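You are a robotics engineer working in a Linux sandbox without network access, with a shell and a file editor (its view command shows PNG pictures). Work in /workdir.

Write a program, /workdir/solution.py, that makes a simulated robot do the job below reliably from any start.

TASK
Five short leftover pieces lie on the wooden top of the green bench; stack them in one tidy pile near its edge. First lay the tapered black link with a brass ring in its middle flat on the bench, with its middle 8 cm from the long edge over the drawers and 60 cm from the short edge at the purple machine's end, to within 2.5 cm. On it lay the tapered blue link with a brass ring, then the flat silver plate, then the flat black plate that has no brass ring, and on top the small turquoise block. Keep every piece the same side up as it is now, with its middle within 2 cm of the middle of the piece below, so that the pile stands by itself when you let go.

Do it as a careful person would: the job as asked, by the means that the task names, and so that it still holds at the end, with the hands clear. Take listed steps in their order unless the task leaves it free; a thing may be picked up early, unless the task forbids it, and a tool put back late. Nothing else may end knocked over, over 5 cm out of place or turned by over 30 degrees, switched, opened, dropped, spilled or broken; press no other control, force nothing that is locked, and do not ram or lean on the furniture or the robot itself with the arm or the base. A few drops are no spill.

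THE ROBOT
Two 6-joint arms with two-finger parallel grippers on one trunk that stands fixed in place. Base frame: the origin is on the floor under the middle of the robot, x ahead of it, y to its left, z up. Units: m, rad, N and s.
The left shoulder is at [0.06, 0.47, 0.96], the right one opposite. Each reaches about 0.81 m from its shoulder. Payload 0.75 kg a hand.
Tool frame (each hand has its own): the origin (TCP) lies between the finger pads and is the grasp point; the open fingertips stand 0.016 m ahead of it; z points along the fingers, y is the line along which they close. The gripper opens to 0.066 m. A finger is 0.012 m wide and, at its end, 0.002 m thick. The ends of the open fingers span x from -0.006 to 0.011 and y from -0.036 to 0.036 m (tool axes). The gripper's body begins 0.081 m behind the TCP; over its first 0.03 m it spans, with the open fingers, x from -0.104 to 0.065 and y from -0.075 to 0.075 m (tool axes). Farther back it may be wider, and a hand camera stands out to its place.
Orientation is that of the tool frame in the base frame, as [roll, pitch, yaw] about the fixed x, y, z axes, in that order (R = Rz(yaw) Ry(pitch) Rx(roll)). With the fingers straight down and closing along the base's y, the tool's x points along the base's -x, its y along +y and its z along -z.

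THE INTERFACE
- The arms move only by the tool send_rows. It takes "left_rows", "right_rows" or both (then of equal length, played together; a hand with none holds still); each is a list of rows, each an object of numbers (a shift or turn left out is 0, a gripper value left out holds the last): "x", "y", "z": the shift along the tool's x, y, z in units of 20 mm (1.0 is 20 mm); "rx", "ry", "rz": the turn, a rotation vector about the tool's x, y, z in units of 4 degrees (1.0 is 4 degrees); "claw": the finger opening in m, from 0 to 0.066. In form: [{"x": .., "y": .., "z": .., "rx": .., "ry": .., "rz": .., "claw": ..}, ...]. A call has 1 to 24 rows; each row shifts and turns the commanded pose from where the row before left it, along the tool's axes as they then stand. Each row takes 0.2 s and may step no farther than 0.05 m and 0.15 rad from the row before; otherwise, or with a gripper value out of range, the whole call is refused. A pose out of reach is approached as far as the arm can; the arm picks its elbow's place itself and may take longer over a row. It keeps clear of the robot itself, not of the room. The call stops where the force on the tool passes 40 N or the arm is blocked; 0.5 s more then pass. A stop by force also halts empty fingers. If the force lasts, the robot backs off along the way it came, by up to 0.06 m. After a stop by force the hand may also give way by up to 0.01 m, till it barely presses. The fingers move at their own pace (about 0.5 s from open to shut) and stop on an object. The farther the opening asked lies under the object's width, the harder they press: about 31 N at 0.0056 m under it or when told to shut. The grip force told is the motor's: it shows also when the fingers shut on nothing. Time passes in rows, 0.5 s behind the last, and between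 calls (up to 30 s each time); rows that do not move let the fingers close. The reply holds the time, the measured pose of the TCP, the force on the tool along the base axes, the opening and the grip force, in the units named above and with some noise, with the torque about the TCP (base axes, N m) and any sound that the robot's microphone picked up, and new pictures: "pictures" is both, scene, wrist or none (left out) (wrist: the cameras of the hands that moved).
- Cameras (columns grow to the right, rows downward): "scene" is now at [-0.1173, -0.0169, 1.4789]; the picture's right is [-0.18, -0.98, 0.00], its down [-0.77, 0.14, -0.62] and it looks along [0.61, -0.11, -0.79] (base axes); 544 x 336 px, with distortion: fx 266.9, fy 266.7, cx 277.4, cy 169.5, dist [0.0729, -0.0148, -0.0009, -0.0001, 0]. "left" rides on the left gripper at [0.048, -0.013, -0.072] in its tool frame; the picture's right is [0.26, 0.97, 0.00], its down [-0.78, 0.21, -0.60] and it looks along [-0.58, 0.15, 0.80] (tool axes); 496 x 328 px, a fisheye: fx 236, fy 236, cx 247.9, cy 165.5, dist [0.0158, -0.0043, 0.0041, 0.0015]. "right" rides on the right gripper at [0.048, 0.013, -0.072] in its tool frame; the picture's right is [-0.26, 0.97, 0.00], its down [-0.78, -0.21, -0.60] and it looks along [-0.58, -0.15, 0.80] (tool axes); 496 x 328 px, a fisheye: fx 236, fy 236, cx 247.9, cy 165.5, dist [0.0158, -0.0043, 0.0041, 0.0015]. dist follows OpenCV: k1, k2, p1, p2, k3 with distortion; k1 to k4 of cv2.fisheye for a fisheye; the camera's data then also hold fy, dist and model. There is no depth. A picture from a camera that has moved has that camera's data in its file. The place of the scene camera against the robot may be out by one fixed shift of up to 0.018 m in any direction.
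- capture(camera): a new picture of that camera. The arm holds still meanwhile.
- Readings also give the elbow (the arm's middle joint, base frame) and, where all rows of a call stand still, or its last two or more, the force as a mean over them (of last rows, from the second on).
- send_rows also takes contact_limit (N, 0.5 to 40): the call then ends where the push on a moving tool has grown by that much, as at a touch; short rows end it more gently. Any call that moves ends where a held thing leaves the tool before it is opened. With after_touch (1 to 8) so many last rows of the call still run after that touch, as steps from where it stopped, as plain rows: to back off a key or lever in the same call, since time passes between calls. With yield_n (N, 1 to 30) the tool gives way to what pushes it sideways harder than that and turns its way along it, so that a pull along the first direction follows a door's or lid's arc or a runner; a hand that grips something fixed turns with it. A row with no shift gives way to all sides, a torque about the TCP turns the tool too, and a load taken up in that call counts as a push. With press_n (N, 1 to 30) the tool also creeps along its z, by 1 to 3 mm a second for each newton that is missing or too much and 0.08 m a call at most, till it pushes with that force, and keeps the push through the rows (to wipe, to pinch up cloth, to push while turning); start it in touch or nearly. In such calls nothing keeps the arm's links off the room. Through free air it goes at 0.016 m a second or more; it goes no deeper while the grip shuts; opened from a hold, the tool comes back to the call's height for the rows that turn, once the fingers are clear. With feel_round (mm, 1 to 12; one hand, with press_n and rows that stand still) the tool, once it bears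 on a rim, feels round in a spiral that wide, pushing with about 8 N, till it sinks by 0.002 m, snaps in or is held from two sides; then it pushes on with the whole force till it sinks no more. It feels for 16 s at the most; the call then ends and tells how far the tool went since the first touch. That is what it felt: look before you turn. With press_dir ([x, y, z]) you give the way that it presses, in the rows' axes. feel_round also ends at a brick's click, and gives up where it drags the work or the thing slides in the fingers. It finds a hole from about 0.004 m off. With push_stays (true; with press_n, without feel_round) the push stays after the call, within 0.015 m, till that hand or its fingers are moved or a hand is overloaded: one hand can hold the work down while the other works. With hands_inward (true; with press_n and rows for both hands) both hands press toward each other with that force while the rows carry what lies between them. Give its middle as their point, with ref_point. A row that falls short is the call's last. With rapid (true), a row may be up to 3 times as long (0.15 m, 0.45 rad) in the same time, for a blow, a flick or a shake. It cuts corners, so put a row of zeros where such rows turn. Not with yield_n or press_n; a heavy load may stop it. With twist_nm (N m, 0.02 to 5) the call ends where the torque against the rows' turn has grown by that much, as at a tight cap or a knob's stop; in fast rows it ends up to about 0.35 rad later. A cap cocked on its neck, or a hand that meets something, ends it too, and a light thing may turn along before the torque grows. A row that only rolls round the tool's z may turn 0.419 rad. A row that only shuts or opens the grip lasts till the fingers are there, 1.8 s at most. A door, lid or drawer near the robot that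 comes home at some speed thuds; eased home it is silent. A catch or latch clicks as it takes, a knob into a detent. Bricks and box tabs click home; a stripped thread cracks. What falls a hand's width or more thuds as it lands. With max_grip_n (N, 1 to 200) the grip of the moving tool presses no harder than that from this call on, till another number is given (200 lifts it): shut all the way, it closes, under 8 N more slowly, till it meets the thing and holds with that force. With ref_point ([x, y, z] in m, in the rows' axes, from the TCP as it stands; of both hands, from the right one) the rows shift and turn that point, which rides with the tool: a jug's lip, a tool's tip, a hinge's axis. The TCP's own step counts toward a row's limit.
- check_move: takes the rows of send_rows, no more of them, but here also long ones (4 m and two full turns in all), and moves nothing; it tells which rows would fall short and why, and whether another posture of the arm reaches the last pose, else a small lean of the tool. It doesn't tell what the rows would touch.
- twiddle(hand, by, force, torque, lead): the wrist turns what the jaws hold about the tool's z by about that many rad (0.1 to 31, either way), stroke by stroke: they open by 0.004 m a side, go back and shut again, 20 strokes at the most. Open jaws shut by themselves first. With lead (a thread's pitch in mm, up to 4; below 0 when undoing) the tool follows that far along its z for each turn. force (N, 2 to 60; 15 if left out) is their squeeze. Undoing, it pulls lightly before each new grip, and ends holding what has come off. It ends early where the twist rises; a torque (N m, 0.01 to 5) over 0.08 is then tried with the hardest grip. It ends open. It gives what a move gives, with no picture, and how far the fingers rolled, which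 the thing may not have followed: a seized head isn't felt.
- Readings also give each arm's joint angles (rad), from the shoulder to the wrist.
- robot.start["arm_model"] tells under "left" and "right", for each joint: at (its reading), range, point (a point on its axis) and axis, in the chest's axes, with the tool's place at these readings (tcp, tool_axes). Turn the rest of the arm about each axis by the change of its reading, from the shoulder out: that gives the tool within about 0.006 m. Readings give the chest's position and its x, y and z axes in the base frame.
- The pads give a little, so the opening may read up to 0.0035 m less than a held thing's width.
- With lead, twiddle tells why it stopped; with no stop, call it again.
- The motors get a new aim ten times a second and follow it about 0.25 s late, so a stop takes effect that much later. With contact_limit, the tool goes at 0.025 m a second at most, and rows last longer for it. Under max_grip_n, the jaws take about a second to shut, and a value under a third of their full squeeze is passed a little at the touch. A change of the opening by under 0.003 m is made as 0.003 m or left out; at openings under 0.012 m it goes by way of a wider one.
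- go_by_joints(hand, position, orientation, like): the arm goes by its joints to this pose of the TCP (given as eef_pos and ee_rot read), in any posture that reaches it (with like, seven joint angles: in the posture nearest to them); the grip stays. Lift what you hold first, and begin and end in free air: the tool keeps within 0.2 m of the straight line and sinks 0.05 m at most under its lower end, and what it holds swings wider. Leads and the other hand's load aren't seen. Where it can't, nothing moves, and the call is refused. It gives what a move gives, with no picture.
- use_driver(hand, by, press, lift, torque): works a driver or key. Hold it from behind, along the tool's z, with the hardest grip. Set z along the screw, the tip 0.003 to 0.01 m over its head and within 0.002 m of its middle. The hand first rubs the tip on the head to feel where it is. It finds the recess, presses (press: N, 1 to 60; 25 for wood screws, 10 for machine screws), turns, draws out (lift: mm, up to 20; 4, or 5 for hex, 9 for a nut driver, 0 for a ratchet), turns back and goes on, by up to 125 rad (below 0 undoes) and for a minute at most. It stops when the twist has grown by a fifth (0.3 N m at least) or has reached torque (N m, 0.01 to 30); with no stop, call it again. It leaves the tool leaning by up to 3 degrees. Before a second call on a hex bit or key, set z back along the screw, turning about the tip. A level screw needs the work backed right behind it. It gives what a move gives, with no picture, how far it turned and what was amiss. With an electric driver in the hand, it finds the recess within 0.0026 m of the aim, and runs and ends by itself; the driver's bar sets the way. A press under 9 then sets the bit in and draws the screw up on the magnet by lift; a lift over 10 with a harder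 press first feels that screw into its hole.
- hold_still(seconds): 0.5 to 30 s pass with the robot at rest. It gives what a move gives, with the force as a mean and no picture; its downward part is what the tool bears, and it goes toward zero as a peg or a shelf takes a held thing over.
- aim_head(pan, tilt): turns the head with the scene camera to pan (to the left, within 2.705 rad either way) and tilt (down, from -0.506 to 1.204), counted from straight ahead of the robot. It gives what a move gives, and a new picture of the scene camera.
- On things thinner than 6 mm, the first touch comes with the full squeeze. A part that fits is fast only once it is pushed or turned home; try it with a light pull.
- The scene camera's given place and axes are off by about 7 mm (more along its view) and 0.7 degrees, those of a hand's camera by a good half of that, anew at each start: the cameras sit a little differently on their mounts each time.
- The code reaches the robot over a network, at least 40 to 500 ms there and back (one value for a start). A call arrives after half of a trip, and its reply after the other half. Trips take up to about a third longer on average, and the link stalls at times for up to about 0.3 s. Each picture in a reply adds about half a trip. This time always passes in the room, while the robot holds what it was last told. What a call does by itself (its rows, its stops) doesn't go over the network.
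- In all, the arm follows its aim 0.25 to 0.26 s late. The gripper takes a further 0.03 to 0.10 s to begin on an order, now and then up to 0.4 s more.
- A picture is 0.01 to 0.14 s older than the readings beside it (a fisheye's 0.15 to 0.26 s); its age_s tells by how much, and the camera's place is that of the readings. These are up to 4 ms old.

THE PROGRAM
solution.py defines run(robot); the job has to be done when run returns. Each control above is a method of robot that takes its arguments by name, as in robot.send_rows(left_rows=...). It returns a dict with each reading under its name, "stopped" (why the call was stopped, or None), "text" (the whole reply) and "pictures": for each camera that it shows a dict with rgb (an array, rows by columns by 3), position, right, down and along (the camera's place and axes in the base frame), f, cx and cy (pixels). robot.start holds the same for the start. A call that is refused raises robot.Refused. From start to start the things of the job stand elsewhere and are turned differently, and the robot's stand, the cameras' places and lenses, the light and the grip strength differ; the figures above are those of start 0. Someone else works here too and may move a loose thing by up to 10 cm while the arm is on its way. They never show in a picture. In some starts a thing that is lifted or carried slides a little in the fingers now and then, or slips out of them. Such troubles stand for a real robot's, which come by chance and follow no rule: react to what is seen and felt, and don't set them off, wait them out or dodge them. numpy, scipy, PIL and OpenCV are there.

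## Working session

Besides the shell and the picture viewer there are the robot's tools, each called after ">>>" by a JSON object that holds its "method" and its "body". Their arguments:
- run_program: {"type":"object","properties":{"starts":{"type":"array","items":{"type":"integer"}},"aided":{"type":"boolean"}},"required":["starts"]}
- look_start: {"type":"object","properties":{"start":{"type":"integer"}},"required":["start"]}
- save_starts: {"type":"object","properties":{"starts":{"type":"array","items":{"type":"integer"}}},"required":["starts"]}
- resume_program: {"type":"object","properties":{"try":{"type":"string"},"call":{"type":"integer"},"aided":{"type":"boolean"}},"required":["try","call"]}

Start 0 reads:
t: 0.0
left_eef_pos: [0.3502, 0.2293, 1.0715]
left_ee_rot: [3.135, -0.008, 3.142]
left_contact_force: [-0.1, -0.9, 0.9]
left_torque: [0.04, 0.01, -0.01]
left_opening: 0.0661
left_gripper_force: 0.0
left_joint angles: [0.693, 0.068, 0.0, 1.45, 0.0, 1.635, 0.691]
left_elbow: [0.1212, 0.4191, 1.255]
right_eef_pos: [0.3655, -0.6693, 1.0568]
right_ee_rot: [3.121, -0.034, 3.142]
right_contact_force: [1.0, -0.5, 0.9]
right_torque: [0.03, 0.07, 0.01]
right_opening: 0.0661
right_gripper_force: 0.0
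right_joint angles: [-0.579, 0.044, 0.0, 1.529, -0.002, 1.609, -0.578]
right_elbow: [0.121, -0.5101, 1.2569]
chest position: [-0.0001, -0.0, 0.9599]
chest axes: [[1.0, 0.0004, 0.0], [-0.0004, 1.0, 0.0], [0.0, 0.0, 1.0]]
head pan, tilt: [-0.185, 0.906]
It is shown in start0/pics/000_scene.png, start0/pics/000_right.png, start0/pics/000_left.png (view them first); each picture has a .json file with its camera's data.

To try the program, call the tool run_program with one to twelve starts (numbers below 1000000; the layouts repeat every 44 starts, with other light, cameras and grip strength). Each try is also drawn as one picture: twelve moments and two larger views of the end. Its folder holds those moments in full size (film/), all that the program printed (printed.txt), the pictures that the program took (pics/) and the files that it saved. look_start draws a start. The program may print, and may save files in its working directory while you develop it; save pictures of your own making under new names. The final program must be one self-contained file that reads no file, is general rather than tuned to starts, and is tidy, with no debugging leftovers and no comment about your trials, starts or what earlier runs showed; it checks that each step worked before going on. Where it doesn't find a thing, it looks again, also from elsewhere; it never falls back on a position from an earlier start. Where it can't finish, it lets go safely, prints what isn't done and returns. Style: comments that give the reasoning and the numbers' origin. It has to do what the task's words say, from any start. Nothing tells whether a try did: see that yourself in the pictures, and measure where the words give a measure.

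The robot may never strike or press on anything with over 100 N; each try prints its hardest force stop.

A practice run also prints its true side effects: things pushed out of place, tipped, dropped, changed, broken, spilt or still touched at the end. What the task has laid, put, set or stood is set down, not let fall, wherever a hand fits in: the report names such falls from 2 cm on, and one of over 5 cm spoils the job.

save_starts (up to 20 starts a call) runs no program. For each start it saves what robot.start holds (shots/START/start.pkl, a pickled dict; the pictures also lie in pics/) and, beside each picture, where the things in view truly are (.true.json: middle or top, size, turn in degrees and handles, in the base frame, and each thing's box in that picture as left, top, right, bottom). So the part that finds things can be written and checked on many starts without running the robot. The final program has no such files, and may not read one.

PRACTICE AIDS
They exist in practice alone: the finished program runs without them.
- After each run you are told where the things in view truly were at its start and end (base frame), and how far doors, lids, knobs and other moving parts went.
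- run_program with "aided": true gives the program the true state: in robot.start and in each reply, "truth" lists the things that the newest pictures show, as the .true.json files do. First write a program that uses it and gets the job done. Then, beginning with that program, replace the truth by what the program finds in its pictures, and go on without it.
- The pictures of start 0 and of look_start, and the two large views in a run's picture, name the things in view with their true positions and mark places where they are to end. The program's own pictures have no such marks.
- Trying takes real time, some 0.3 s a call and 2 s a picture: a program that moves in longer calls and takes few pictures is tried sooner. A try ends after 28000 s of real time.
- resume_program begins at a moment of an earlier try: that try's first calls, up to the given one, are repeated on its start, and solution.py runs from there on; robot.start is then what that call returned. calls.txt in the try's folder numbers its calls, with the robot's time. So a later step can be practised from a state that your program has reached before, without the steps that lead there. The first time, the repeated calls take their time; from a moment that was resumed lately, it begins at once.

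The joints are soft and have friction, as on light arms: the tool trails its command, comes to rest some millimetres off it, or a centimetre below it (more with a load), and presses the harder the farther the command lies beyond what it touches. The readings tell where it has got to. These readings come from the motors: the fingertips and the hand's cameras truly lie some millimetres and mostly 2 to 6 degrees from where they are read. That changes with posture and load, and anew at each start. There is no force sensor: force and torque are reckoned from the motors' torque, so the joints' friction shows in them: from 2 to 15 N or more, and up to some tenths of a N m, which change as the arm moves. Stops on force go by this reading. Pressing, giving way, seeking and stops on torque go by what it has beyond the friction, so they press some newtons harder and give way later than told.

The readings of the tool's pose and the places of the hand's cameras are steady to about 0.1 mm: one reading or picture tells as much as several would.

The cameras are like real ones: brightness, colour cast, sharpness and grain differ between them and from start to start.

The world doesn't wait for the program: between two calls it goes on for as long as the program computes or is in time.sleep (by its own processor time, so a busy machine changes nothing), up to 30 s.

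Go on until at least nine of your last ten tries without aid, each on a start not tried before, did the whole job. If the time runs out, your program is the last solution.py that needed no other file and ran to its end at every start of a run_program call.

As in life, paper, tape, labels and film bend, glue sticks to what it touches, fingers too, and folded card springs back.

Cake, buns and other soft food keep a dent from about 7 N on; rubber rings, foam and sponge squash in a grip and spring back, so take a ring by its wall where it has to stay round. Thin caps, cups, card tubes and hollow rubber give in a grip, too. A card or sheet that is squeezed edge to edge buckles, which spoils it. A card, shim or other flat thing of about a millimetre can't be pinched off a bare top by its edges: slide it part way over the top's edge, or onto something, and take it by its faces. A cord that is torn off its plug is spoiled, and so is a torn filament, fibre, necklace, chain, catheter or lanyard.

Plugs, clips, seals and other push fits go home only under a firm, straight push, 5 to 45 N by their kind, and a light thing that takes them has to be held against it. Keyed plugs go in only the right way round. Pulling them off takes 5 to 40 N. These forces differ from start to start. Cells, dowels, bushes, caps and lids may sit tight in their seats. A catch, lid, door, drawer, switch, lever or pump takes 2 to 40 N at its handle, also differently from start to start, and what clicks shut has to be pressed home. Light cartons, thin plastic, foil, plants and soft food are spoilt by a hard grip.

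```bash
cd /workdir; ls -laR . | head -50; cat start0/pics/*.json; nproc; free -g; python3 -c "import cv2, scipy, numpy; print(cv2.__version__, scipy.__version__, numpy.__version__)"; python3 --version
```

```text
.:
total 16
drwxr-xr-x  4 agent agent 4096 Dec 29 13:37 .
drwxr-xr-x 22 root  root  4096 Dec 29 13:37 ..
drwxr-xr-x  2 agent agent 4096 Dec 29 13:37 pics
drwxr-xr-x  3 agent agent 4096 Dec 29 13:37 start0

./pics:
total 8
drwxr-xr-x 2 agent agent 4096 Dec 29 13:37 .
drwxr-xr-x 4 agent agent 4096 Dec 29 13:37 ..

./start0:
total 12
drwxr-xr-x 3 agent agent 4096 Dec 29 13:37 .
drwxr-xr-x 4 agent agent 4096 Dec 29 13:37 ..
drwxr-xr-x 2 agent agent 4096 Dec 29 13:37 pics

./start0/pics:
total 728
drwxr-xr-x 2 agent agent   4096 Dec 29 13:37 .
drwxr-xr-x 3 agent agent   4096 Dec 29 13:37 ..
-rw-r--r-- 1 agent agent    273 Jan  1  1970 000_left.json
-rw-r--r-- 1 agent agent 244570 Jan  1  1970 000_left.png
-rw-r--r-- 1 agent agent    275 Jan  1  1970 000_right.json
-rw-r--r-- 1 agent agent 204023 Jan  1  1970 000_right.png
-rw-r--r-- 1 agent agent    279 Jan  1  1970 000_scene.json
-rw-r--r-- 1 agent agent 271090 Jan  1  1970 000_scene.png
{"position": [0.3023, 0.2163, 1.1441], "right": [-0.2558, 0.9667, 0.0097], "down": [0.7807, 0.2007, 0.5918], "along": [0.5701, 0.1588, -0.806], "f": 236.0, "cx": 247.9, "cy": 165.5, "fy": 236.0, "dist": [0.0158, -0.0043, 0.0041, 0.0015], "model": "fisheye", "age_s": 0.196}{"position": [0.3196, -0.6583, 1.1311], "right": [0.2569, 0.9664, 0.0125], "down": [0.7949, -0.2186, 0.566], "along": [0.5497, -0.1355, -0.8243], "f": 236.0, "cx": 247.9, "cy": 165.5, "fy": 236.0, "dist": [0.0158, -0.0043, 0.0041, 0.0015], "model": "fisheye", "age_s": 0.186}{"position": [-0.1173, -0.0169, 1.4789], "right": [-0.1842, -0.9829, 0.0], "down": [-0.7739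, 0.145, -0.6164], "along": [0.6059, -0.1135, -0.7874], "f": 266.9, "cx": 277.4, "cy": 169.5, "fy": 266.7, "dist": [0.0729, -0.0148, -0.0009, -0.0001, 0], "model": "radial", "age_s": 0.09}2
               total        used        free      shared  buff/cache   available
Mem:               3           0           3           0           0           3
Swap:              0           0           0
4.12.0 1.16.1 2.3.5
Python 3.13.15
```

View /workdir/start0/pics/000_scene.png

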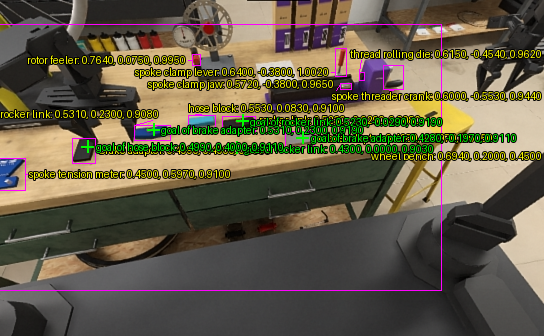

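View /workdir/start0/pics/000_right.png

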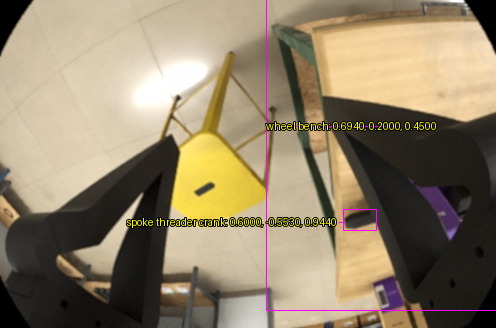

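View /workdir/start0/pics/000_left.png

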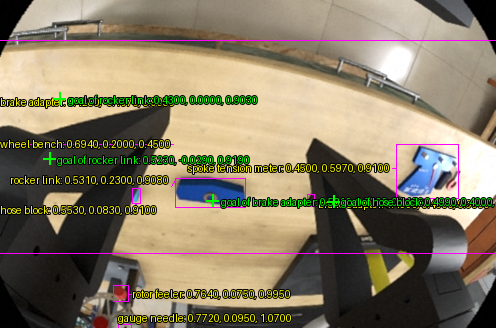

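>>> {"method": "save_starts", "body": {"starts": [0,1,2,3,4,5,6,7,8,9,10,11,12,13,14,15,16,17,18,19]}}

```text
shots/0: start.pkl, pics/000_scene.true.json, pics/000_right.true.json, pics/000_left.true.json
shots/1: start.pkl, pics/000_scene.true.json, pics/000_right.true.json, pics/000_left.true.json
shots/2: start.pkl, pics/000_scene.true.json, pics/000_right.true.json, pics/000_left.true.json
shots/3: start.pkl, pics/000_scene.true.json, pics/000_right.true.json, pics/000_left.true.json
shots/4: start.pkl, pics/000_scene.true.json, pics/000_right.true.json, pics/000_left.true.json
shots/5: start.pkl, pics/000_scene.true.json, pics/000_right.true.json, pics/000_left.true.json
shots/6: start.pkl, pics/000_scene.true.json, pics/000_right.true.json, pics/000_left.true.json
shots/7: start.pkl, pics/000_scene.true.json, pics/000_right.true.json, pics/000_left.true.json
shots/8: start.pkl, pics/000_scene.true.json, pics/000_right.true.json, pics/000_left.true.json
shots/9: start.pkl, pics/000_scene.true.json, pics/000_right.true.json, pics/000_left.true.json
shots/10: start.pkl, pics/000_scene.true.json, pics/000_right.true.json, pics/000_left.true.json
shots/11: start.pkl, pics/000_scene.true.json, pics/000_right.true.json, pics/000_left.true.json
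shots/12: start.pkl, pics/000_scene.true.json, pics/000_right.true.json, pics/000_left.true.json
shots/13: start.pkl, pics/000_scene.true.json, pics/000_right.true.json, pics/000_left.true.json
shots/14: start.pkl, pics/000_scene.true.json, pics/000_right.true.json, pics/000_left.true.json
shots/15: start.pkl, pics/000_scene.true.json, pics/000_right.true.json, pics/000_left.true.json
shots/16: start.pkl, pics/000_scene.true.json, pics/000_right.true.json, pics/000_left.true.json
shots/17: start.pkl, pics/000_scene.true.json, pics/000_right.true.json, pics/000_left.true.json
shots/18: start.pkl, pics/000_scene.true.json, pics/000_right.true.json, pics/000_left.true.json
shots/19: start.pkl, pics/000_scene.true.json, pics/000_right.true.json, pics/000_left.true.json
```

>>> {"method": "look_start", "body": {"start": 1}}

```text
t: 0.0
left_eef_pos: [0.2599, 0.1295, 1.1002]
left_ee_rot: [3.133, -0.005, 3.14]
left_contact_force: [1.0, 0.4, -0.3]
left_torque: [0.02, 0.03, -0.03]
left_opening: 0.066
left_gripper_force: 0.0
left_joint angles: [1.04, 0.141, 0.0, 1.257, 0.002, 1.754, 1.037]
left_elbow: [0.1111, 0.3831, 1.2491]
right_eef_pos: [0.27, -0.105, 1.1044]
right_ee_rot: [-3.131, -0.005, -3.14]
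right_contact_force: [0.7, 0.1, -0.2]
right_torque: [0.03, 0.02, 0.01]
right_opening: 0.066
right_gripper_force: 0.1
right_joint angles: [1.049, 0.246, 0.0, 1.096, 0.0, 1.81, 1.045]
right_elbow: [0.1253, -0.3561, 1.2359]
chest position: [-0.0001, 0.0, 0.9603]
chest axes: [[1.0, 0.0, 0.0], [0.0, 1.0, 0.0], [0.0, 0.0, 1.0]]
head pan, tilt: [-0.342, 0.775]
pictures: runs/002_start1/pics/000_scene.png, runs/002_start1/pics/000_right.png, runs/002_start1/pics/000_left.png
```

```bash
cd /workdir; ls -R shots/0 runs; cat shots/0/pics/000_scene.true.json; echo; python3 -c "
import pickle
d=pickle.load(open('shots/0/start.pkl','rb'))
for k,v in d.items():
    if k=='pictures':
        for c,p in v.items(): print(c,{a:(b if a!='rgb' else b.shape) for a,b in p.items()})
    else: print(k,repr(v))
"
```

```text
runs:
002_start1

runs/002_start1:
pics

runs/002_start1/pics:
000_left.json
000_left.png
000_right.json
000_right.png
000_scene.json
000_scene.png

shots/0:
pics
start.pkl

shots/0/pics:
000_left.json
000_left.png
000_left.true.json
000_right.json
000_right.png
000_right.true.json
000_scene.json
000_scene.png
000_scene.true.json
{"time_s": 0.0, "things": [{"name": "rocker link", "centre": [0.523, -0.029, 0.908], "size": [0.1, 0.036, 0.016], "yaw": 90.0, "tilt": 0, "foot_top_z": [0.9, 0.916], "box": [222, 116, 255, 131]}, {"name": "wheel bench", "centre": [0.694, 0.2, 0.45], "size": [1.6, 0.688, 0.9], "yaw": -90.0, "tilt": 0, "foot_top_z": [0.0, 0.9], "box": [-11, 24, 441, 290]}, {"name": "rocker link", "centre": [0.531, 0.23, 0.908], "size": [0.1, 0.036, 0.016], "yaw": 90.0, "tilt": 0, "foot_top_z": [0.9, 0.916], "box": [134, 125, 170, 140]}, {"name": "brake adapter", "centre": [0.428, -0.197, 0.905], "size": [0.08, 0.04, 0.01], "yaw": 90.0, "tilt": 0, "foot_top_z": [0.9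, 0.91], "box": [285, 131, 314, 147]}, {"name": "brake adapter", "centre": [0.499, 0.4, 0.905], "size": [0.08, 0.04, 0.01], "yaw": -180.0, "tilt": 0, "foot_top_z": [0.9, 0.91], "box": [72, 138, 95, 163]}, {"name": "hose block", "centre": [0.553, 0.083, 0.91], "size": [0.078, 0.03, 0.02], "yaw": 90.0, "tilt": 0, "foot_top_z": [0.9, 0.92], "box": [188, 115, 215, 128]}, {"name": "spoke threader crank", "centre": [0.6, -0.553, 0.944], "handles": [[0.6, -0.572, 0.925]], "moves": "turns", "axis": [0.0, 1.0, 0.0], "pivot": [0.6, -0.516, 0.985], "now": 0.0, "shut_open": [0.0, 360.0], "box": [383, 65, 403, 89]}, {"name": "thread rolling die", "centre": [0.615, -0.454, 0.962], "moves": "turns", "axis": [0.0, -1.0, 0.0], "pivot": [0.615, -0.449, 0.962], "now": 0.0, "shut_open": [0.0, 360.0], "box": [359, 72, 364, 80]}, {"name": "spoke clamp jaw", "centre": [0.572, -0.38, 0.965], "moves": "slides", "axis": [1.0, 0.0, 0.0], "now": 0.0, "shut_open": [0.0, 0.034], "box": [340, 83, 351, 89]}, {"name": "spoke clamp lever", "centre": [0.64, -0.38, 1.002], "handles": [[0.64, -0.38, 1.025]], "moves": "turns", "axis": [0.0, 1.0, 0.0], "pivot": [0.64, -0.38, 0.96], "now": 0.0, "shut_open": [0.0, 60.0], "box": [335, 48, 346, 76]}, {"name": "spoke tension meter", "centre": [0.45, 0.597, 0.91], "size": [0.132, 0.1, 0.02], "yaw": -90.0, "tilt": 0, "foot_top_z": [0.9, 0.92], "box": [-8, 158, 25, 190]}, {"name": "gauge needle", "centre": [0.772, 0.095, 1.07], "moves": "turns", "axis": [1.0, 0.0, 0.0], "pivot": [0.775, 0.095, 1.06], "now": 135.0, "shut_open": [0.0, 270.0]}, {"name": "rotor feeler", "centre": [0.764, 0.075, 0.995], "handles": [[0.757, 0.075, 0.995]], "moves": "slides", "axis": [1.0, 0.0, 0.0], "now": 0.0, "shut_open": [0.0, 0.02], "box": [192, 54, 200, 65]}]}
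stopped None
text 't: 0.0\nleft_eef_pos: [0.3502, 0.2293, 1.0715]\nleft_ee_rot: [3.135, -0.008, 3.142]\nleft_contact_force: [-0.1, -0.9, 0.9]\nleft_torque: [0.04, 0.01, -0.01]\nleft_opening: 0.0661\nleft_gripper_force: 0.0\nleft_joint angles: [0.693, 0.068, 0.0, 1.45, 0.0, 1.635, 0.691]\nleft_elbow: [0.1212, 0.4191, 1.255]\nright_eef_pos: [0.3655, -0.6693, 1.0568]\nright_ee_rot: [3.121, -0.034, 3.142]\nright_contact_force: [1.0, -0.5, 0.9]\nright_torque: [0.03, 0.07, 0.01]\nright_opening: 0.0661\nright_gripper_force: 0.0\nright_joint angles: [-0.579, 0.044, 0.0, 1.529, -0.002, 1.609, -0.578]\nright_elbow: [0.121, -0.5101, 1.2569]\nchest position: [-0.0001, -0.0, 0.9599]\nchest axes: [[1.0, 0.0004, 0.0], [-0.0004, 1.0, 0.0], [0.0, 0.0, 1.0]]\nhead pan, tilt: [-0.185, 0.906]'
t 0.0
left_eef_pos [0.3502, 0.2293, 1.0715]
left_ee_rot [3.135, -0.008, 3.142]
left_contact_force [-0.1, -0.9, 0.9]
left_torque [0.04, 0.01, -0.01]
left_opening 0.0661
left_gripper_force 0.0
left_joint angles [0.693, 0.068, 0.0, 1.45, 0.0, 1.635, 0.691]
left_elbow [0.1212, 0.4191, 1.255]
right_eef_pos [0.3655, -0.6693, 1.0568]
right_ee_rot [3.121, -0.034, 3.142]
right_contact_force [1.0, -0.5, 0.9]
right_torque [0.03, 0.07, 0.01]
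right_opening 0.0661
right_gripper_force 0.0
right_joint angles [-0.579, 0.044, 0.0, 1.529, -0.002, 1.609, -0.578]
right_elbow [0.121, -0.5101, 1.2569]
chest position [-0.0001, -0.0, 0.9599]
chest axes [[1.0, 0.0004, 0.0], [-0.0004, 1.0, 0.0], [0.0, 0.0, 1.0]]
head pan, tilt [-0.185, 0.906]
scene {'position': array([-0.1173, -0.0169,  1.4789]), 'right': array([-0.1842, -0.9829,  0.    ]), 'down': array([-0.7739,  0.145 , -0.6164]), 'along': array([ 0.6059, -0.1135, -0.7874]), 'f': 266.9, 'cx': 277.4, 'cy': 169.5, 'fy': 266.7, 'dist': array([ 0.0729, -0.0148, -0.0009, -0.0001,  0.    ]), 'model': 'radial', 'age_s': 0.09, 'rgb': (336, 544, 3)}
right {'position': array([ 0.3196, -0.6583,  1.1311]), 'right': array([0.2569, 0.9664, 0.0125]), 'down': array([ 0.7949, -0.2186,  0.566 ]), 'along': array([ 0.5497, -0.1355, -0.8243]), 'f': 236.0, 'cx': 247.9, 'cy': 165.5, 'fy': 236.0, 'dist': array([ 0.0158, -0.0043,  0.0041,  0.0015]), 'model': 'fisheye', 'age_s': 0.186, 'rgb': (328, 496, 3)}
left {'position': array([0.3023, 0.2163, 1.1441]), 'right': array([-0.2558,  0.9667,  0.0097]), 'down': array([0.7807, 0.2007, 0.5918]), 'along': array([ 0.5701,  0.1588, -0.806 ]), 'f': 236.0, 'cx': 247.9, 'cy': 165.5, 'fy': 236.0, 'dist': array([ 0.0158, -0.0043,  0.0041,  0.0015]), 'model': 'fisheye', 'age_s': 0.196, 'rgb': (328, 496, 3)}
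arm_model {'left': {'at': [0.69255, 0.0672, 0.0, 1.45002, 0.00035, 1.63572, 0.69115], 'range': [[-3.05433, 3.05433], [-1.81514, 1.22173], [0.0, 0.0], [0.03491, 3.10669], [-3.05433, 3.05433], [-1.8326, 2.19911], [-3.05433, 3.05433]], 'point': [[0.06, 0.47, -0.0481], [0.06, 0.47, 0.0], [0.06, 0.47, 0.0], [0.1212, 0.4192, 0.2953], [0.2749, 0.2917, 0.306], [0.3518, 0.2279, 0.3114], [0.3509, 0.2286, 0.2066]], 'axis': [[0.0, 0.0, -1.0], [0.6385, 0.7696, 0.0], [0.0, 0.0, 0.0], [0.6385, 0.7696, 0.0], [-0.7685, 0.6376, -0.0535], [0.6385, 0.7696, -0.0003], [0.0089, -0.007, 0.9999]], 'slides': [False, False, False, False, False, False, False], 'tcp': [0.3501, 0.2293, 0.1116], 'tool_axes': [[-1.0, 0.0007, 0.0081], [0.0007, 1.0, 0.007], [-0.0081, 0.007, -0.9999]]}, 'right': {'at': [-0.57893, 0.04328, 0.0, 1.52978, -0.00105, 1.6085, -0.57823], 'range': [[-3.05433, 3.05433], [-1.81514, 1.22173], [0.0, 0.0], [0.03491, 3.10669], [-3.05433, 3.05433], [-1.8326, 2.19911], [-3.05433, 3.05433]], 'point': [[0.06, -0.47, -0.0481], [0.06, -0.47, 0.0], [0.06, -0.47, 0.0], [0.1207, -0.5097, 0.2971], [0.2881, -0.6191, 0.2967], [0.3718, -0.6738, 0.2964], [0.3682, -0.6716, 0.1918]], 'axis': [[0.0, 0.0, 1.0], [0.5471, 0.8371, 0.0], [0.0, 0.0, 0.0], [0.5471, 0.8371, 0.0], [0.8371, -0.5471, -0.0023], [0.5471, 0.8371, -0.001], [-0.034, 0.021, -0.9992]], 'slides': [False, False, False, False, False, False, False], 'tcp': [0.3651, -0.6696, 0.0969], 'tool_axes': [[-0.9994, 0.0012, 0.0332], [0.0019, 0.9998, 0.021], [-0.0332, 0.021, -0.9992]]}}
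```

View /workdir/runs/002_start1/pics/000_scene.png

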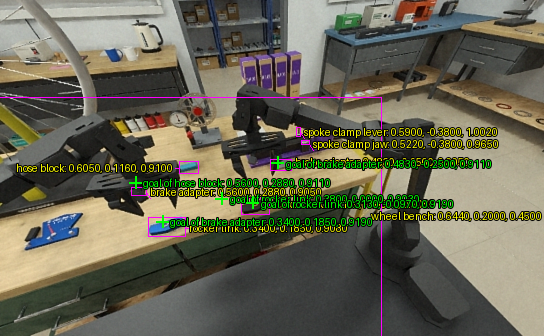

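```bash
cd /workdir; cat > tab.py <<'E'
import json,pickle,sys,glob,os
import numpy as np
for s in sorted(int(x) for x in os.listdir('shots')):
    d=pickle.load(open(f'shots/{s}/start.pkl','rb'))
    th={}
    for c in ['scene','left','right']:
        for t in json.load(open(f'shots/{s}/pics/000_{c}.true.json'))['things']:
            th[(t['name'],tuple(t['centre']))]=t
    print(s,'L',d['left_eef_pos'],'R',d['right_eef_pos'],d['head pan, tilt'],d['chest position'],d['pictures']['scene']['position'],d['pictures']['scene']['f'])
    for k,t in sorted(th.items()):
        if 'size' in t: print('    ',t['name'],t['centre'],t['size'],t['yaw'],t['tilt'])
E
python3 tab.py
python3 - <<'E'
from PIL import Image
for k in range(0,20,6):
    W=Image.new('RGB',(544*3,336*2))
    for i in range(6):
        if k+i<20:
            W.paste(Image.open(f'/workdir/shots/{k+i}/pics/000_scene.png'),((i%3)*544,(i//3)*336))
    W.save(f'/workdir/pics/m{k}.png')
E
```

```text
0 L [0.3502, 0.2293, 1.0715] R [0.3655, -0.6693, 1.0568] [-0.185, 0.906] [-0.0001, -0.0, 0.9599] [-0.1173 -0.0169  1.4789] 266.9
     brake adapter [0.428, -0.197, 0.905] [0.08, 0.04, 0.01] 90.0 0
     brake adapter [0.499, 0.4, 0.905] [0.08, 0.04, 0.01] -180.0 0
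     hose block [0.553, 0.083, 0.91] [0.078, 0.03, 0.02] 90.0 0
     rocker link [0.523, -0.029, 0.908] [0.1, 0.036, 0.016] 90.0 0
     rocker link [0.531, 0.23, 0.908] [0.1, 0.036, 0.016] 90.0 0
     spoke tension meter [0.45, 0.597, 0.91] [0.132, 0.1, 0.02] -90.0 0
     wheel bench [0.694, 0.2, 0.45] [1.6, 0.688, 0.9] -90.0 0
1 L [0.2599, 0.1295, 1.1002] R [0.27, -0.105, 1.1044] [-0.342, 0.775] [-0.0001, 0.0, 0.9603] [-0.1124 -0.0337  1.4915] 199.7
     brake adapter [0.483, -0.25, 0.905] [0.08, 0.04, 0.01] 90.0 0
     brake adapter [0.56, 0.288, 0.905] [0.08, 0.04, 0.01] -180.0 0
     hose block [0.605, 0.116, 0.91] [0.078, 0.03, 0.02] 90.0 0
     rocker link [0.313, -0.097, 0.908] [0.1, 0.036, 0.016] 90.0 0
     rocker link [0.34, 0.185, 0.908] [0.1, 0.036, 0.016] 90.0 0
     wheel bench [0.644, 0.2, 0.45] [1.6, 0.688, 0.9] -90.0 0
2 L [0.3878, 0.3556, 1.0717] R [0.2893, -0.0242, 1.0696] [-0.119, 0.747] [0.0, 0.0001, 0.9601] [-0.1055 -0.0121  1.4943] 214.6
     brake adapter [0.47, -0.175, 0.905] [0.08, 0.04, 0.01] 90.0 0
     brake adapter [0.474, 0.397, 0.905] [0.08, 0.04, 0.01] -180.0 0
     hose block [0.551, 0.114, 0.91] [0.078, 0.03, 0.02] 90.0 0
     red spoke key [0.4, 0.75, 0.904] [0.034, 0.051, 0.008] -70.0 2
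     rocker link [0.419, 0.106, 0.908] [0.1, 0.036, 0.016] 90.0 0
     rocker link [0.457, 0.305, 0.908] [0.1, 0.036, 0.016] 90.0 0
     spoke tension meter [0.4, 0.598, 0.91] [0.132, 0.1, 0.02] -90.0 0
     wheel bench [0.644, 0.25, 0.45] [1.6, 0.688, 0.9] -90.0 0
3 L [0.3037, 0.1828, 1.0918] R [0.287, -0.0403, 1.0694] [-0.187, 0.876] [0.0, -0.0, 0.96] [-0.1151 -0.0174  1.4817] 272.7
     brake adapter [0.279, -0.225, 0.905] [0.08, 0.04, 0.01] 90.0 0
     brake adapter [0.378, 0.374, 0.905] [0.08, 0.04, 0.01] -180.0 0
     hose block [0.521, 0.062, 0.91] [0.078, 0.03, 0.02] 90.0 0
     rocker link [0.376, 0.011, 0.908] [0.1, 0.036, 0.016] 90.0 0
     rocker link [0.412, 0.194, 0.908] [0.1, 0.036, 0.016] 90.0 0
     wheel bench [0.594, 0.25, 0.45] [1.6, 0.688, 0.9] -90.0 0
4 L [0.3117, 0.1688, 1.0712] R [0.3589, -0.6795, 1.0604] [-0.377, 0.983] [0.0001, -0.0001, 0.9602] [-0.1277 -0.0314  1.4722] 269.2
     brake adapter [0.468, -0.141, 0.905] [0.08, 0.04, 0.01] 90.0 0
     brake adapter [0.553, 0.193, 0.905] [0.08, 0.04, 0.01] -180.0 0
     hose block [0.511, 0.096, 0.91] [0.078, 0.03, 0.02] 90.0 0
     rocker link [0.384, 0.186, 0.908] [0.1, 0.036, 0.016] 90.0 0
     rocker link [0.467, -0.035, 0.908] [0.1, 0.036, 0.016] 90.0 0
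     spoke tension meter [0.466, 0.55, 0.91] [0.132, 0.1, 0.02] -90.0 0
     wheel bench [0.644, 0.25, 0.45] [1.6, 0.688, 0.9] -90.0 0
5 L [0.294, 0.1985, 1.1339] R [0.2843, -0.056, 1.0705] [0.016, 0.696] [0.0002, 0.0001, 0.96] [-0.1019  0.0016  1.4996] 206.5
     brake adapter [0.531, 0.295, 0.905] [0.08, 0.04, 0.01] -180.0 0
     brake adapter [0.536, -0.135, 0.905] [0.08, 0.04, 0.01] 90.0 0
     hose block [0.549, 0.166, 0.91] [0.078, 0.03, 0.02] 90.0 0
     rocker link [0.413, 0.225, 0.908] [0.1, 0.036, 0.016] 90.0 0
     rocker link [0.484, 0.04, 0.908] [0.1, 0.036, 0.016] 90.0 0
     wheel bench [0.694, 0.3, 0.45] [1.6, 0.688, 0.9] -90.0 0
6 L [0.3281, 0.2603, 1.1126] R [0.2846, -0.0575, 1.0696] [-0.113, 0.785] [0.0001, 0.0, 0.9601] [-0.1079 -0.0112  1.4905] 192.8
     brake adapter [0.408, 0.285, 0.905] [0.08, 0.04, 0.01] -180.0 0
     brake adapter [0.51, -0.122, 0.905] [0.08, 0.04, 0.01] 90.0 0
     hose block [0.618, 0.091, 0.91] [0.078, 0.03, 0.02] 90.0 0
     rocker link [0.378, 0.015, 0.908] [0.1, 0.036, 0.016] 90.0 0
     rocker link [0.479, 0.262, 0.908] [0.1, 0.036, 0.016] 90.0 0
     wheel bench [0.694, 0.3, 0.45] [1.6, 0.688, 0.9] -90.0 0
7 L [0.2784, 0.082, 1.0709] R [0.3888, -0.29, 1.0713] [-0.346, 0.77] [-0.0001, -0.0001, 0.9599] [-0.1122 -0.0342  1.492 ] 243.5
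     brake adapter [0.41, -0.274, 0.905] [0.08, 0.04, 0.01] 90.0 0
     brake adapter [0.471, 0.171, 0.905] [0.08, 0.04, 0.01] -180.0 0
     hose block [0.459, -0.131, 0.91] [0.078, 0.03, 0.02] 90.0 0
     rocker link [0.303, 0.046, 0.908] [0.1, 0.036, 0.016] 90.0 0
     rocker link [0.358, -0.151, 0.908] [0.1, 0.036, 0.016] 90.0 0
     spoke tension meter [0.35, 0.42, 0.91] [0.132, 0.1, 0.02] -90.0 0
     wheel bench [0.594, 0.05, 0.45] [1.6, 0.688, 0.9] -90.0 0
8 L [0.3082, 0.1758, 1.0715] R [0.2778, -0.0834, 1.0706] [-0.024, 0.817] [0.0, -0.0002, 0.9599] [-0.1094 -0.0025  1.4874] 213.4
     brake adapter [0.352, 0.315, 0.905] [0.08, 0.04, 0.01] -180.0 0
     brake adapter [0.462, -0.144, 0.905] [0.08, 0.04, 0.01] 90.0 0
     hose block [0.595, 0.188, 0.91] [0.078, 0.03, 0.02] 90.0 0
     rocker link [0.397, 0.031, 0.908] [0.1, 0.036, 0.016] 90.0 0
     rocker link [0.489, 0.081, 0.908] [0.1, 0.036, 0.016] 90.0 0
     spoke tension meter [0.456, 0.55, 0.91] [0.132, 0.1, 0.02] -90.0 0
     wheel bench [0.644, 0.25, 0.45] [1.6, 0.688, 0.9] -90.0 0
9 L [0.2618, 0.1255, 1.0715] R [0.3127, -0.1675, 1.0712] [-0.265, 0.691] [0.0, -0.0002, 0.96] [-0.1052 -0.0276  1.5002] 213.7
     brake adapter [0.434, -0.275, 0.905] [0.08, 0.04, 0.01] 90.0 0
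     brake adapter [0.474, 0.067, 0.905] [0.08, 0.04, 0.01] -180.0 0
     hose block [0.574, -0.112, 0.91] [0.078, 0.03, 0.02] 90.0 0
     rocker link [0.357, -0.068, 0.908] [0.1, 0.036, 0.016] 90.0 0
     rocker link [0.472, 0.155, 0.908] [0.1, 0.036, 0.016] 90.0 0
     spoke tension meter [0.402, 0.45, 0.91] [0.132, 0.1, 0.02] -90.0 0
     wheel bench [0.594, 0.15, 0.45] [1.6, 0.688, 0.9] -90.0 0
10 L [0.2895, 0.3025, 1.1898] R [0.396, -0.4695, 1.0363] [-0.031, 0.866] [-0.0001, 0.0001, 0.9599] [-0.1127 -0.0029  1.4827] 198.1
     brake adapter [0.389, -0.086, 0.905] [0.08, 0.04, 0.01] 90.0 0
     brake adapter [0.428, 0.464, 0.905] [0.08, 0.04, 0.01] -180.0 0
     hose block [0.578, 0.117, 0.91] [0.078, 0.03, 0.02] 90.0 0
     rocker link [0.385, 0.13, 0.908] [0.1, 0.036, 0.016] 90.0 0
     rocker link [0.478, 0.336, 0.908] [0.1, 0.036, 0.016] 90.0 0
     wheel bench [0.644, 0.3, 0.45] [1.6, 0.688, 0.9] -90.0 0
11 L [0.277, 0.086, 1.0702] R [0.2636, -0.1223, 1.0714] [-0.438, 1.025] [-0.0, 0.0, 0.96] [-0.1329 -0.0347  1.4688] 267.3
     brake adapter [0.369, -0.178, 0.905] [0.08, 0.04, 0.01] 90.0 0
     brake adapter [0.455, 0.106, 0.905] [0.08, 0.04, 0.01] -180.0 0
     hose block [0.546, -0.085, 0.91] [0.078, 0.03, 0.02] 90.0 0
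     rocker link [0.3, -0.141, 0.908] [0.1, 0.036, 0.016] 90.0 0
     rocker link [0.335, 0.143, 0.908] [0.1, 0.036, 0.016] 90.0 0
     spoke tension meter [0.403, 0.45, 0.91] [0.132, 0.1, 0.02] -90.0 0
     wheel bench [0.594, 0.15, 0.45] [1.6, 0.688, 0.9] -90.0 0
12 L [0.3657, 0.2821, 1.0717] R [0.2874, -0.0431, 1.0693] [-0.258, 0.784] [0.0001, 0.0, 0.96] [-0.1103 -0.0254  1.4908] 263.9
     brake adapter [0.48, -0.106, 0.905] [0.08, 0.04, 0.01] 90.0 0
     brake adapter [0.554, 0.342, 0.905] [0.08, 0.04, 0.01] -180.0 0
     hose block [0.496, 0.264, 0.91] [0.078, 0.03, 0.02] 90.0 0
     rocker link [0.429, 0.225, 0.908] [0.1, 0.036, 0.016] 90.0 0
     rocker link [0.499, 0.153, 0.908] [0.1, 0.036, 0.016] 90.0 0
     spoke tension meter [0.45, 0.633, 0.91] [0.132, 0.1, 0.02] -90.0 0
     wheel bench [0.694, 0.25, 0.45] [1.6, 0.688, 0.9] -90.0 0
13 L [0.262, 0.1248, 1.1099] R [0.307, -0.1773, 1.0719] [-0.372, 0.878] [-0.0001, -0.0001, 0.96] [-0.1199 -0.034   1.4817] 251.9
     brake adapter [0.364, -0.316, 0.905] [0.08, 0.04, 0.01] 90.0 0
     brake adapter [0.476, 0.235, 0.905] [0.08, 0.04, 0.01] -180.0 0
     hose block [0.528, -0.112, 0.91] [0.078, 0.03, 0.02] 90.0 0
     rocker link [0.386, 0.129, 0.908] [0.1, 0.036, 0.016] 90.0 0
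     rocker link [0.451, -0.07, 0.908] [0.1, 0.036, 0.016] 90.0 0
     spoke tension meter [0.456, 0.45, 0.91] [0.132, 0.1, 0.02] -90.0 0
     wheel bench [0.594, 0.15, 0.45] [1.6, 0.688, 0.9] -90.0 0
14 L [0.3543, 0.2684, 1.0716] R [0.2815, -0.0694, 1.0706] [-0.223, 0.812] [0.0002, -0.0, 0.9601] [-0.1113 -0.0218  1.4879] 252.6
     brake adapter [0.479, -0.307, 0.905] [0.08, 0.04, 0.01] 90.0 0
     brake adapter [0.49, 0.306, 0.905] [0.08, 0.04, 0.01] -180.0 0
     hose block [0.559, 0.181, 0.91] [0.078, 0.03, 0.02] 90.0 0
     rocker link [0.334, 0.036, 0.908] [0.1, 0.036, 0.016] 90.0 0
     rocker link [0.347, 0.16, 0.908] [0.1, 0.036, 0.016] 90.0 0
     spoke tension meter [0.462, 0.55, 0.91] [0.132, 0.1, 0.02] -90.0 0
     wheel bench [0.644, 0.25, 0.45] [1.6, 0.688, 0.9] -90.0 0
15 L [0.316, 0.1601, 1.0714] R [0.2743, -0.0934, 1.0705] [-0.264, 1.031] [-0.0, 0.0001, 0.9602] [-0.1287 -0.0211  1.4682] 234.2
     brake adapter [0.351, -0.234, 0.905] [0.08, 0.04, 0.01] 90.0 0
     brake adapter [0.501, 0.241, 0.905] [0.08, 0.04, 0.01] -180.0 0
     hose block [0.572, 0.096, 0.91] [0.078, 0.03, 0.02] 90.0 0
     rocker link [0.282, 0.214, 0.908] [0.1, 0.036, 0.016] 90.0 0
     rocker link [0.3, -0.083, 0.908] [0.1, 0.036, 0.016] 90.0 0
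     spoke tension meter [0.423, 0.55, 0.91] [0.132, 0.1, 0.02] -90.0 0
     wheel bench [0.594, 0.25, 0.45] [1.6, 0.688, 0.9] -90.0 0
16 L [0.4118, 0.3228, 1.0718] R [0.2809, -0.0722, 1.0705] [-0.103, 0.696] [-0.0001, -0.0003, 0.96] [-0.1024 -0.0109  1.4996] 203.6
     brake adapter [0.415, -0.115, 0.905] [0.08, 0.04, 0.01] 90.0 0
     brake adapter [0.431, 0.302, 0.905] [0.08, 0.04, 0.01] -180.0 0
     hose block [0.584, 0.198, 0.91] [0.078, 0.03, 0.02] 90.0 0
     red spoke key [0.4, 0.7, 0.904] [0.034, 0.051, 0.008] -70.0 2
     rocker link [0.36, 0.15, 0.908] [0.1, 0.036, 0.016] 90.0 0
     rocker link [0.481, -0.009, 0.908] [0.1, 0.036, 0.016] 90.0 0
     spoke tension meter [0.4, 0.581, 0.91] [0.132, 0.1, 0.02] -90.0 0
     wheel bench [0.644, 0.2, 0.45] [1.6, 0.688, 0.9] -90.0 0
17 L [0.2793, 0.0785, 1.0705] R [0.2805, -0.2163, 1.1406] [0.014, 0.899] [-0.0001, 0.0001, 0.9599] [-1.1520e-01  1.3000e-03  1.4796e+00] 249.0
     brake adapter [0.29, 0.152, 0.905] [0.08, 0.04, 0.01] -180.0 0
     brake adapter [0.424, -0.223, 0.905] [0.08, 0.04, 0.01] 90.0 0
     hose block [0.54, -0.143, 0.91] [0.078, 0.03, 0.02] 90.0 0
     rocker link [0.34, -0.215, 0.908] [0.1, 0.036, 0.016] 90.0 0
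     rocker link [0.401, 0.092, 0.908] [0.1, 0.036, 0.016] 90.0 0
     spoke tension meter [0.35, 0.389, 0.91] [0.132, 0.1, 0.02] -90.0 0
     wheel bench [0.594, 0.05, 0.45] [1.6, 0.688, 0.9] -90.0 0
18 L [0.289, 0.0272, 1.0699] R [0.3593, -0.3179, 1.0725] [-0.122, 0.979] [-0.0001, 0.0, 0.9599] [-0.1221 -0.0105  1.4725] 246.2
     brake adapter [0.313, -0.275, 0.905] [0.08, 0.04, 0.01] 90.0 0
     brake adapter [0.32, 0.145, 0.905] [0.08, 0.04, 0.01] -180.0 0
     hose block [0.502, -0.096, 0.91] [0.078, 0.03, 0.02] 90.0 0
     rocker link [0.435, -0.256, 0.908] [0.1, 0.036, 0.016] 90.0 0
     rocker link [0.443, -0.015, 0.908] [0.1, 0.036, 0.016] 90.0 0
     spoke tension meter [0.444, 0.35, 0.91] [0.132, 0.1, 0.02] -90.0 0
     wheel bench [0.594, 0.05, 0.45] [1.6, 0.688, 0.9] -90.0 0
19 L [0.3005, 0.1881, 1.1174] R [0.2866, -0.0435, 1.0696] [-0.176, 0.663] [0.0002, -0.0, 0.96] [-0.1018 -0.0189  1.5032] 238.7
     brake adapter [0.334, -0.143, 0.905] [0.08, 0.04, 0.01] 90.0 0
     brake adapter [0.518, 0.258, 0.905] [0.08, 0.04, 0.01] -180.0 0
     hose block [0.658, 0.134, 0.91] [0.078, 0.03, 0.02] 90.0 0
     rocker link [0.375, 0.236, 0.908] [0.1, 0.036, 0.016] 90.0 0
     rocker link [0.486, 0.047, 0.908] [0.1, 0.036, 0.016] 90.0 0
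     wheel bench [0.644, 0.3, 0.45] [1.6, 0.688, 0.9] -90.0 0
```

View /workdir/pics/m0.png

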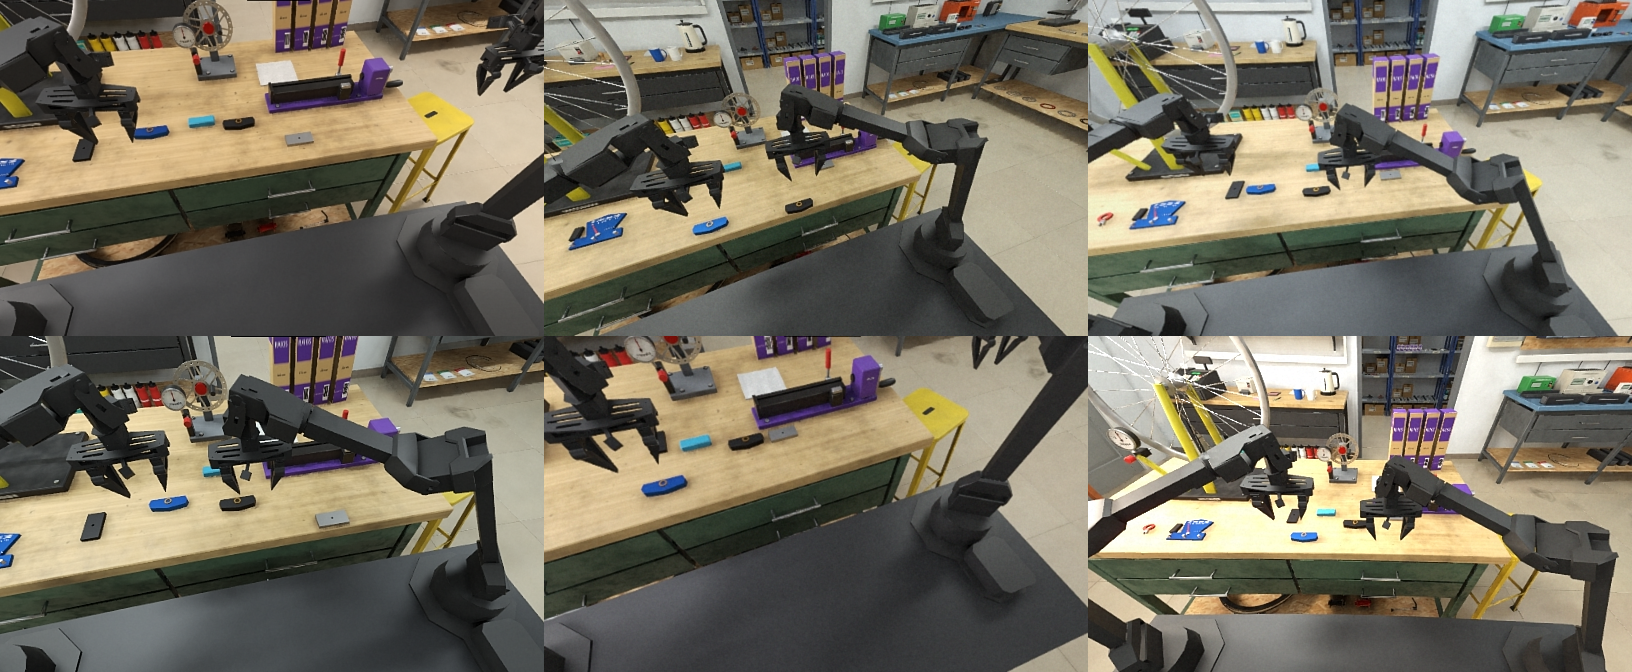

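```bash
cd /workdir; python3 - <<'E'
from PIL import Image
for k in (0,6):
    W=Image.new('RGB',(496*4,328*3))
    for i in range(6):
        for j,c in enumerate(['left','right']):
            n=i*2+j
            W.paste(Image.open(f'/workdir/shots/{k+i}/pics/000_{c}.png'),((n%4)*496,(n//4)*328))
    W.save(f'/workdir/pics/w{k}.png')
Image.open('shots/0/pics/000_scene.png').resize((544*3,336*3),Image.LANCZOS).save('pics/big.png')
E
```

```text
(no output)
```

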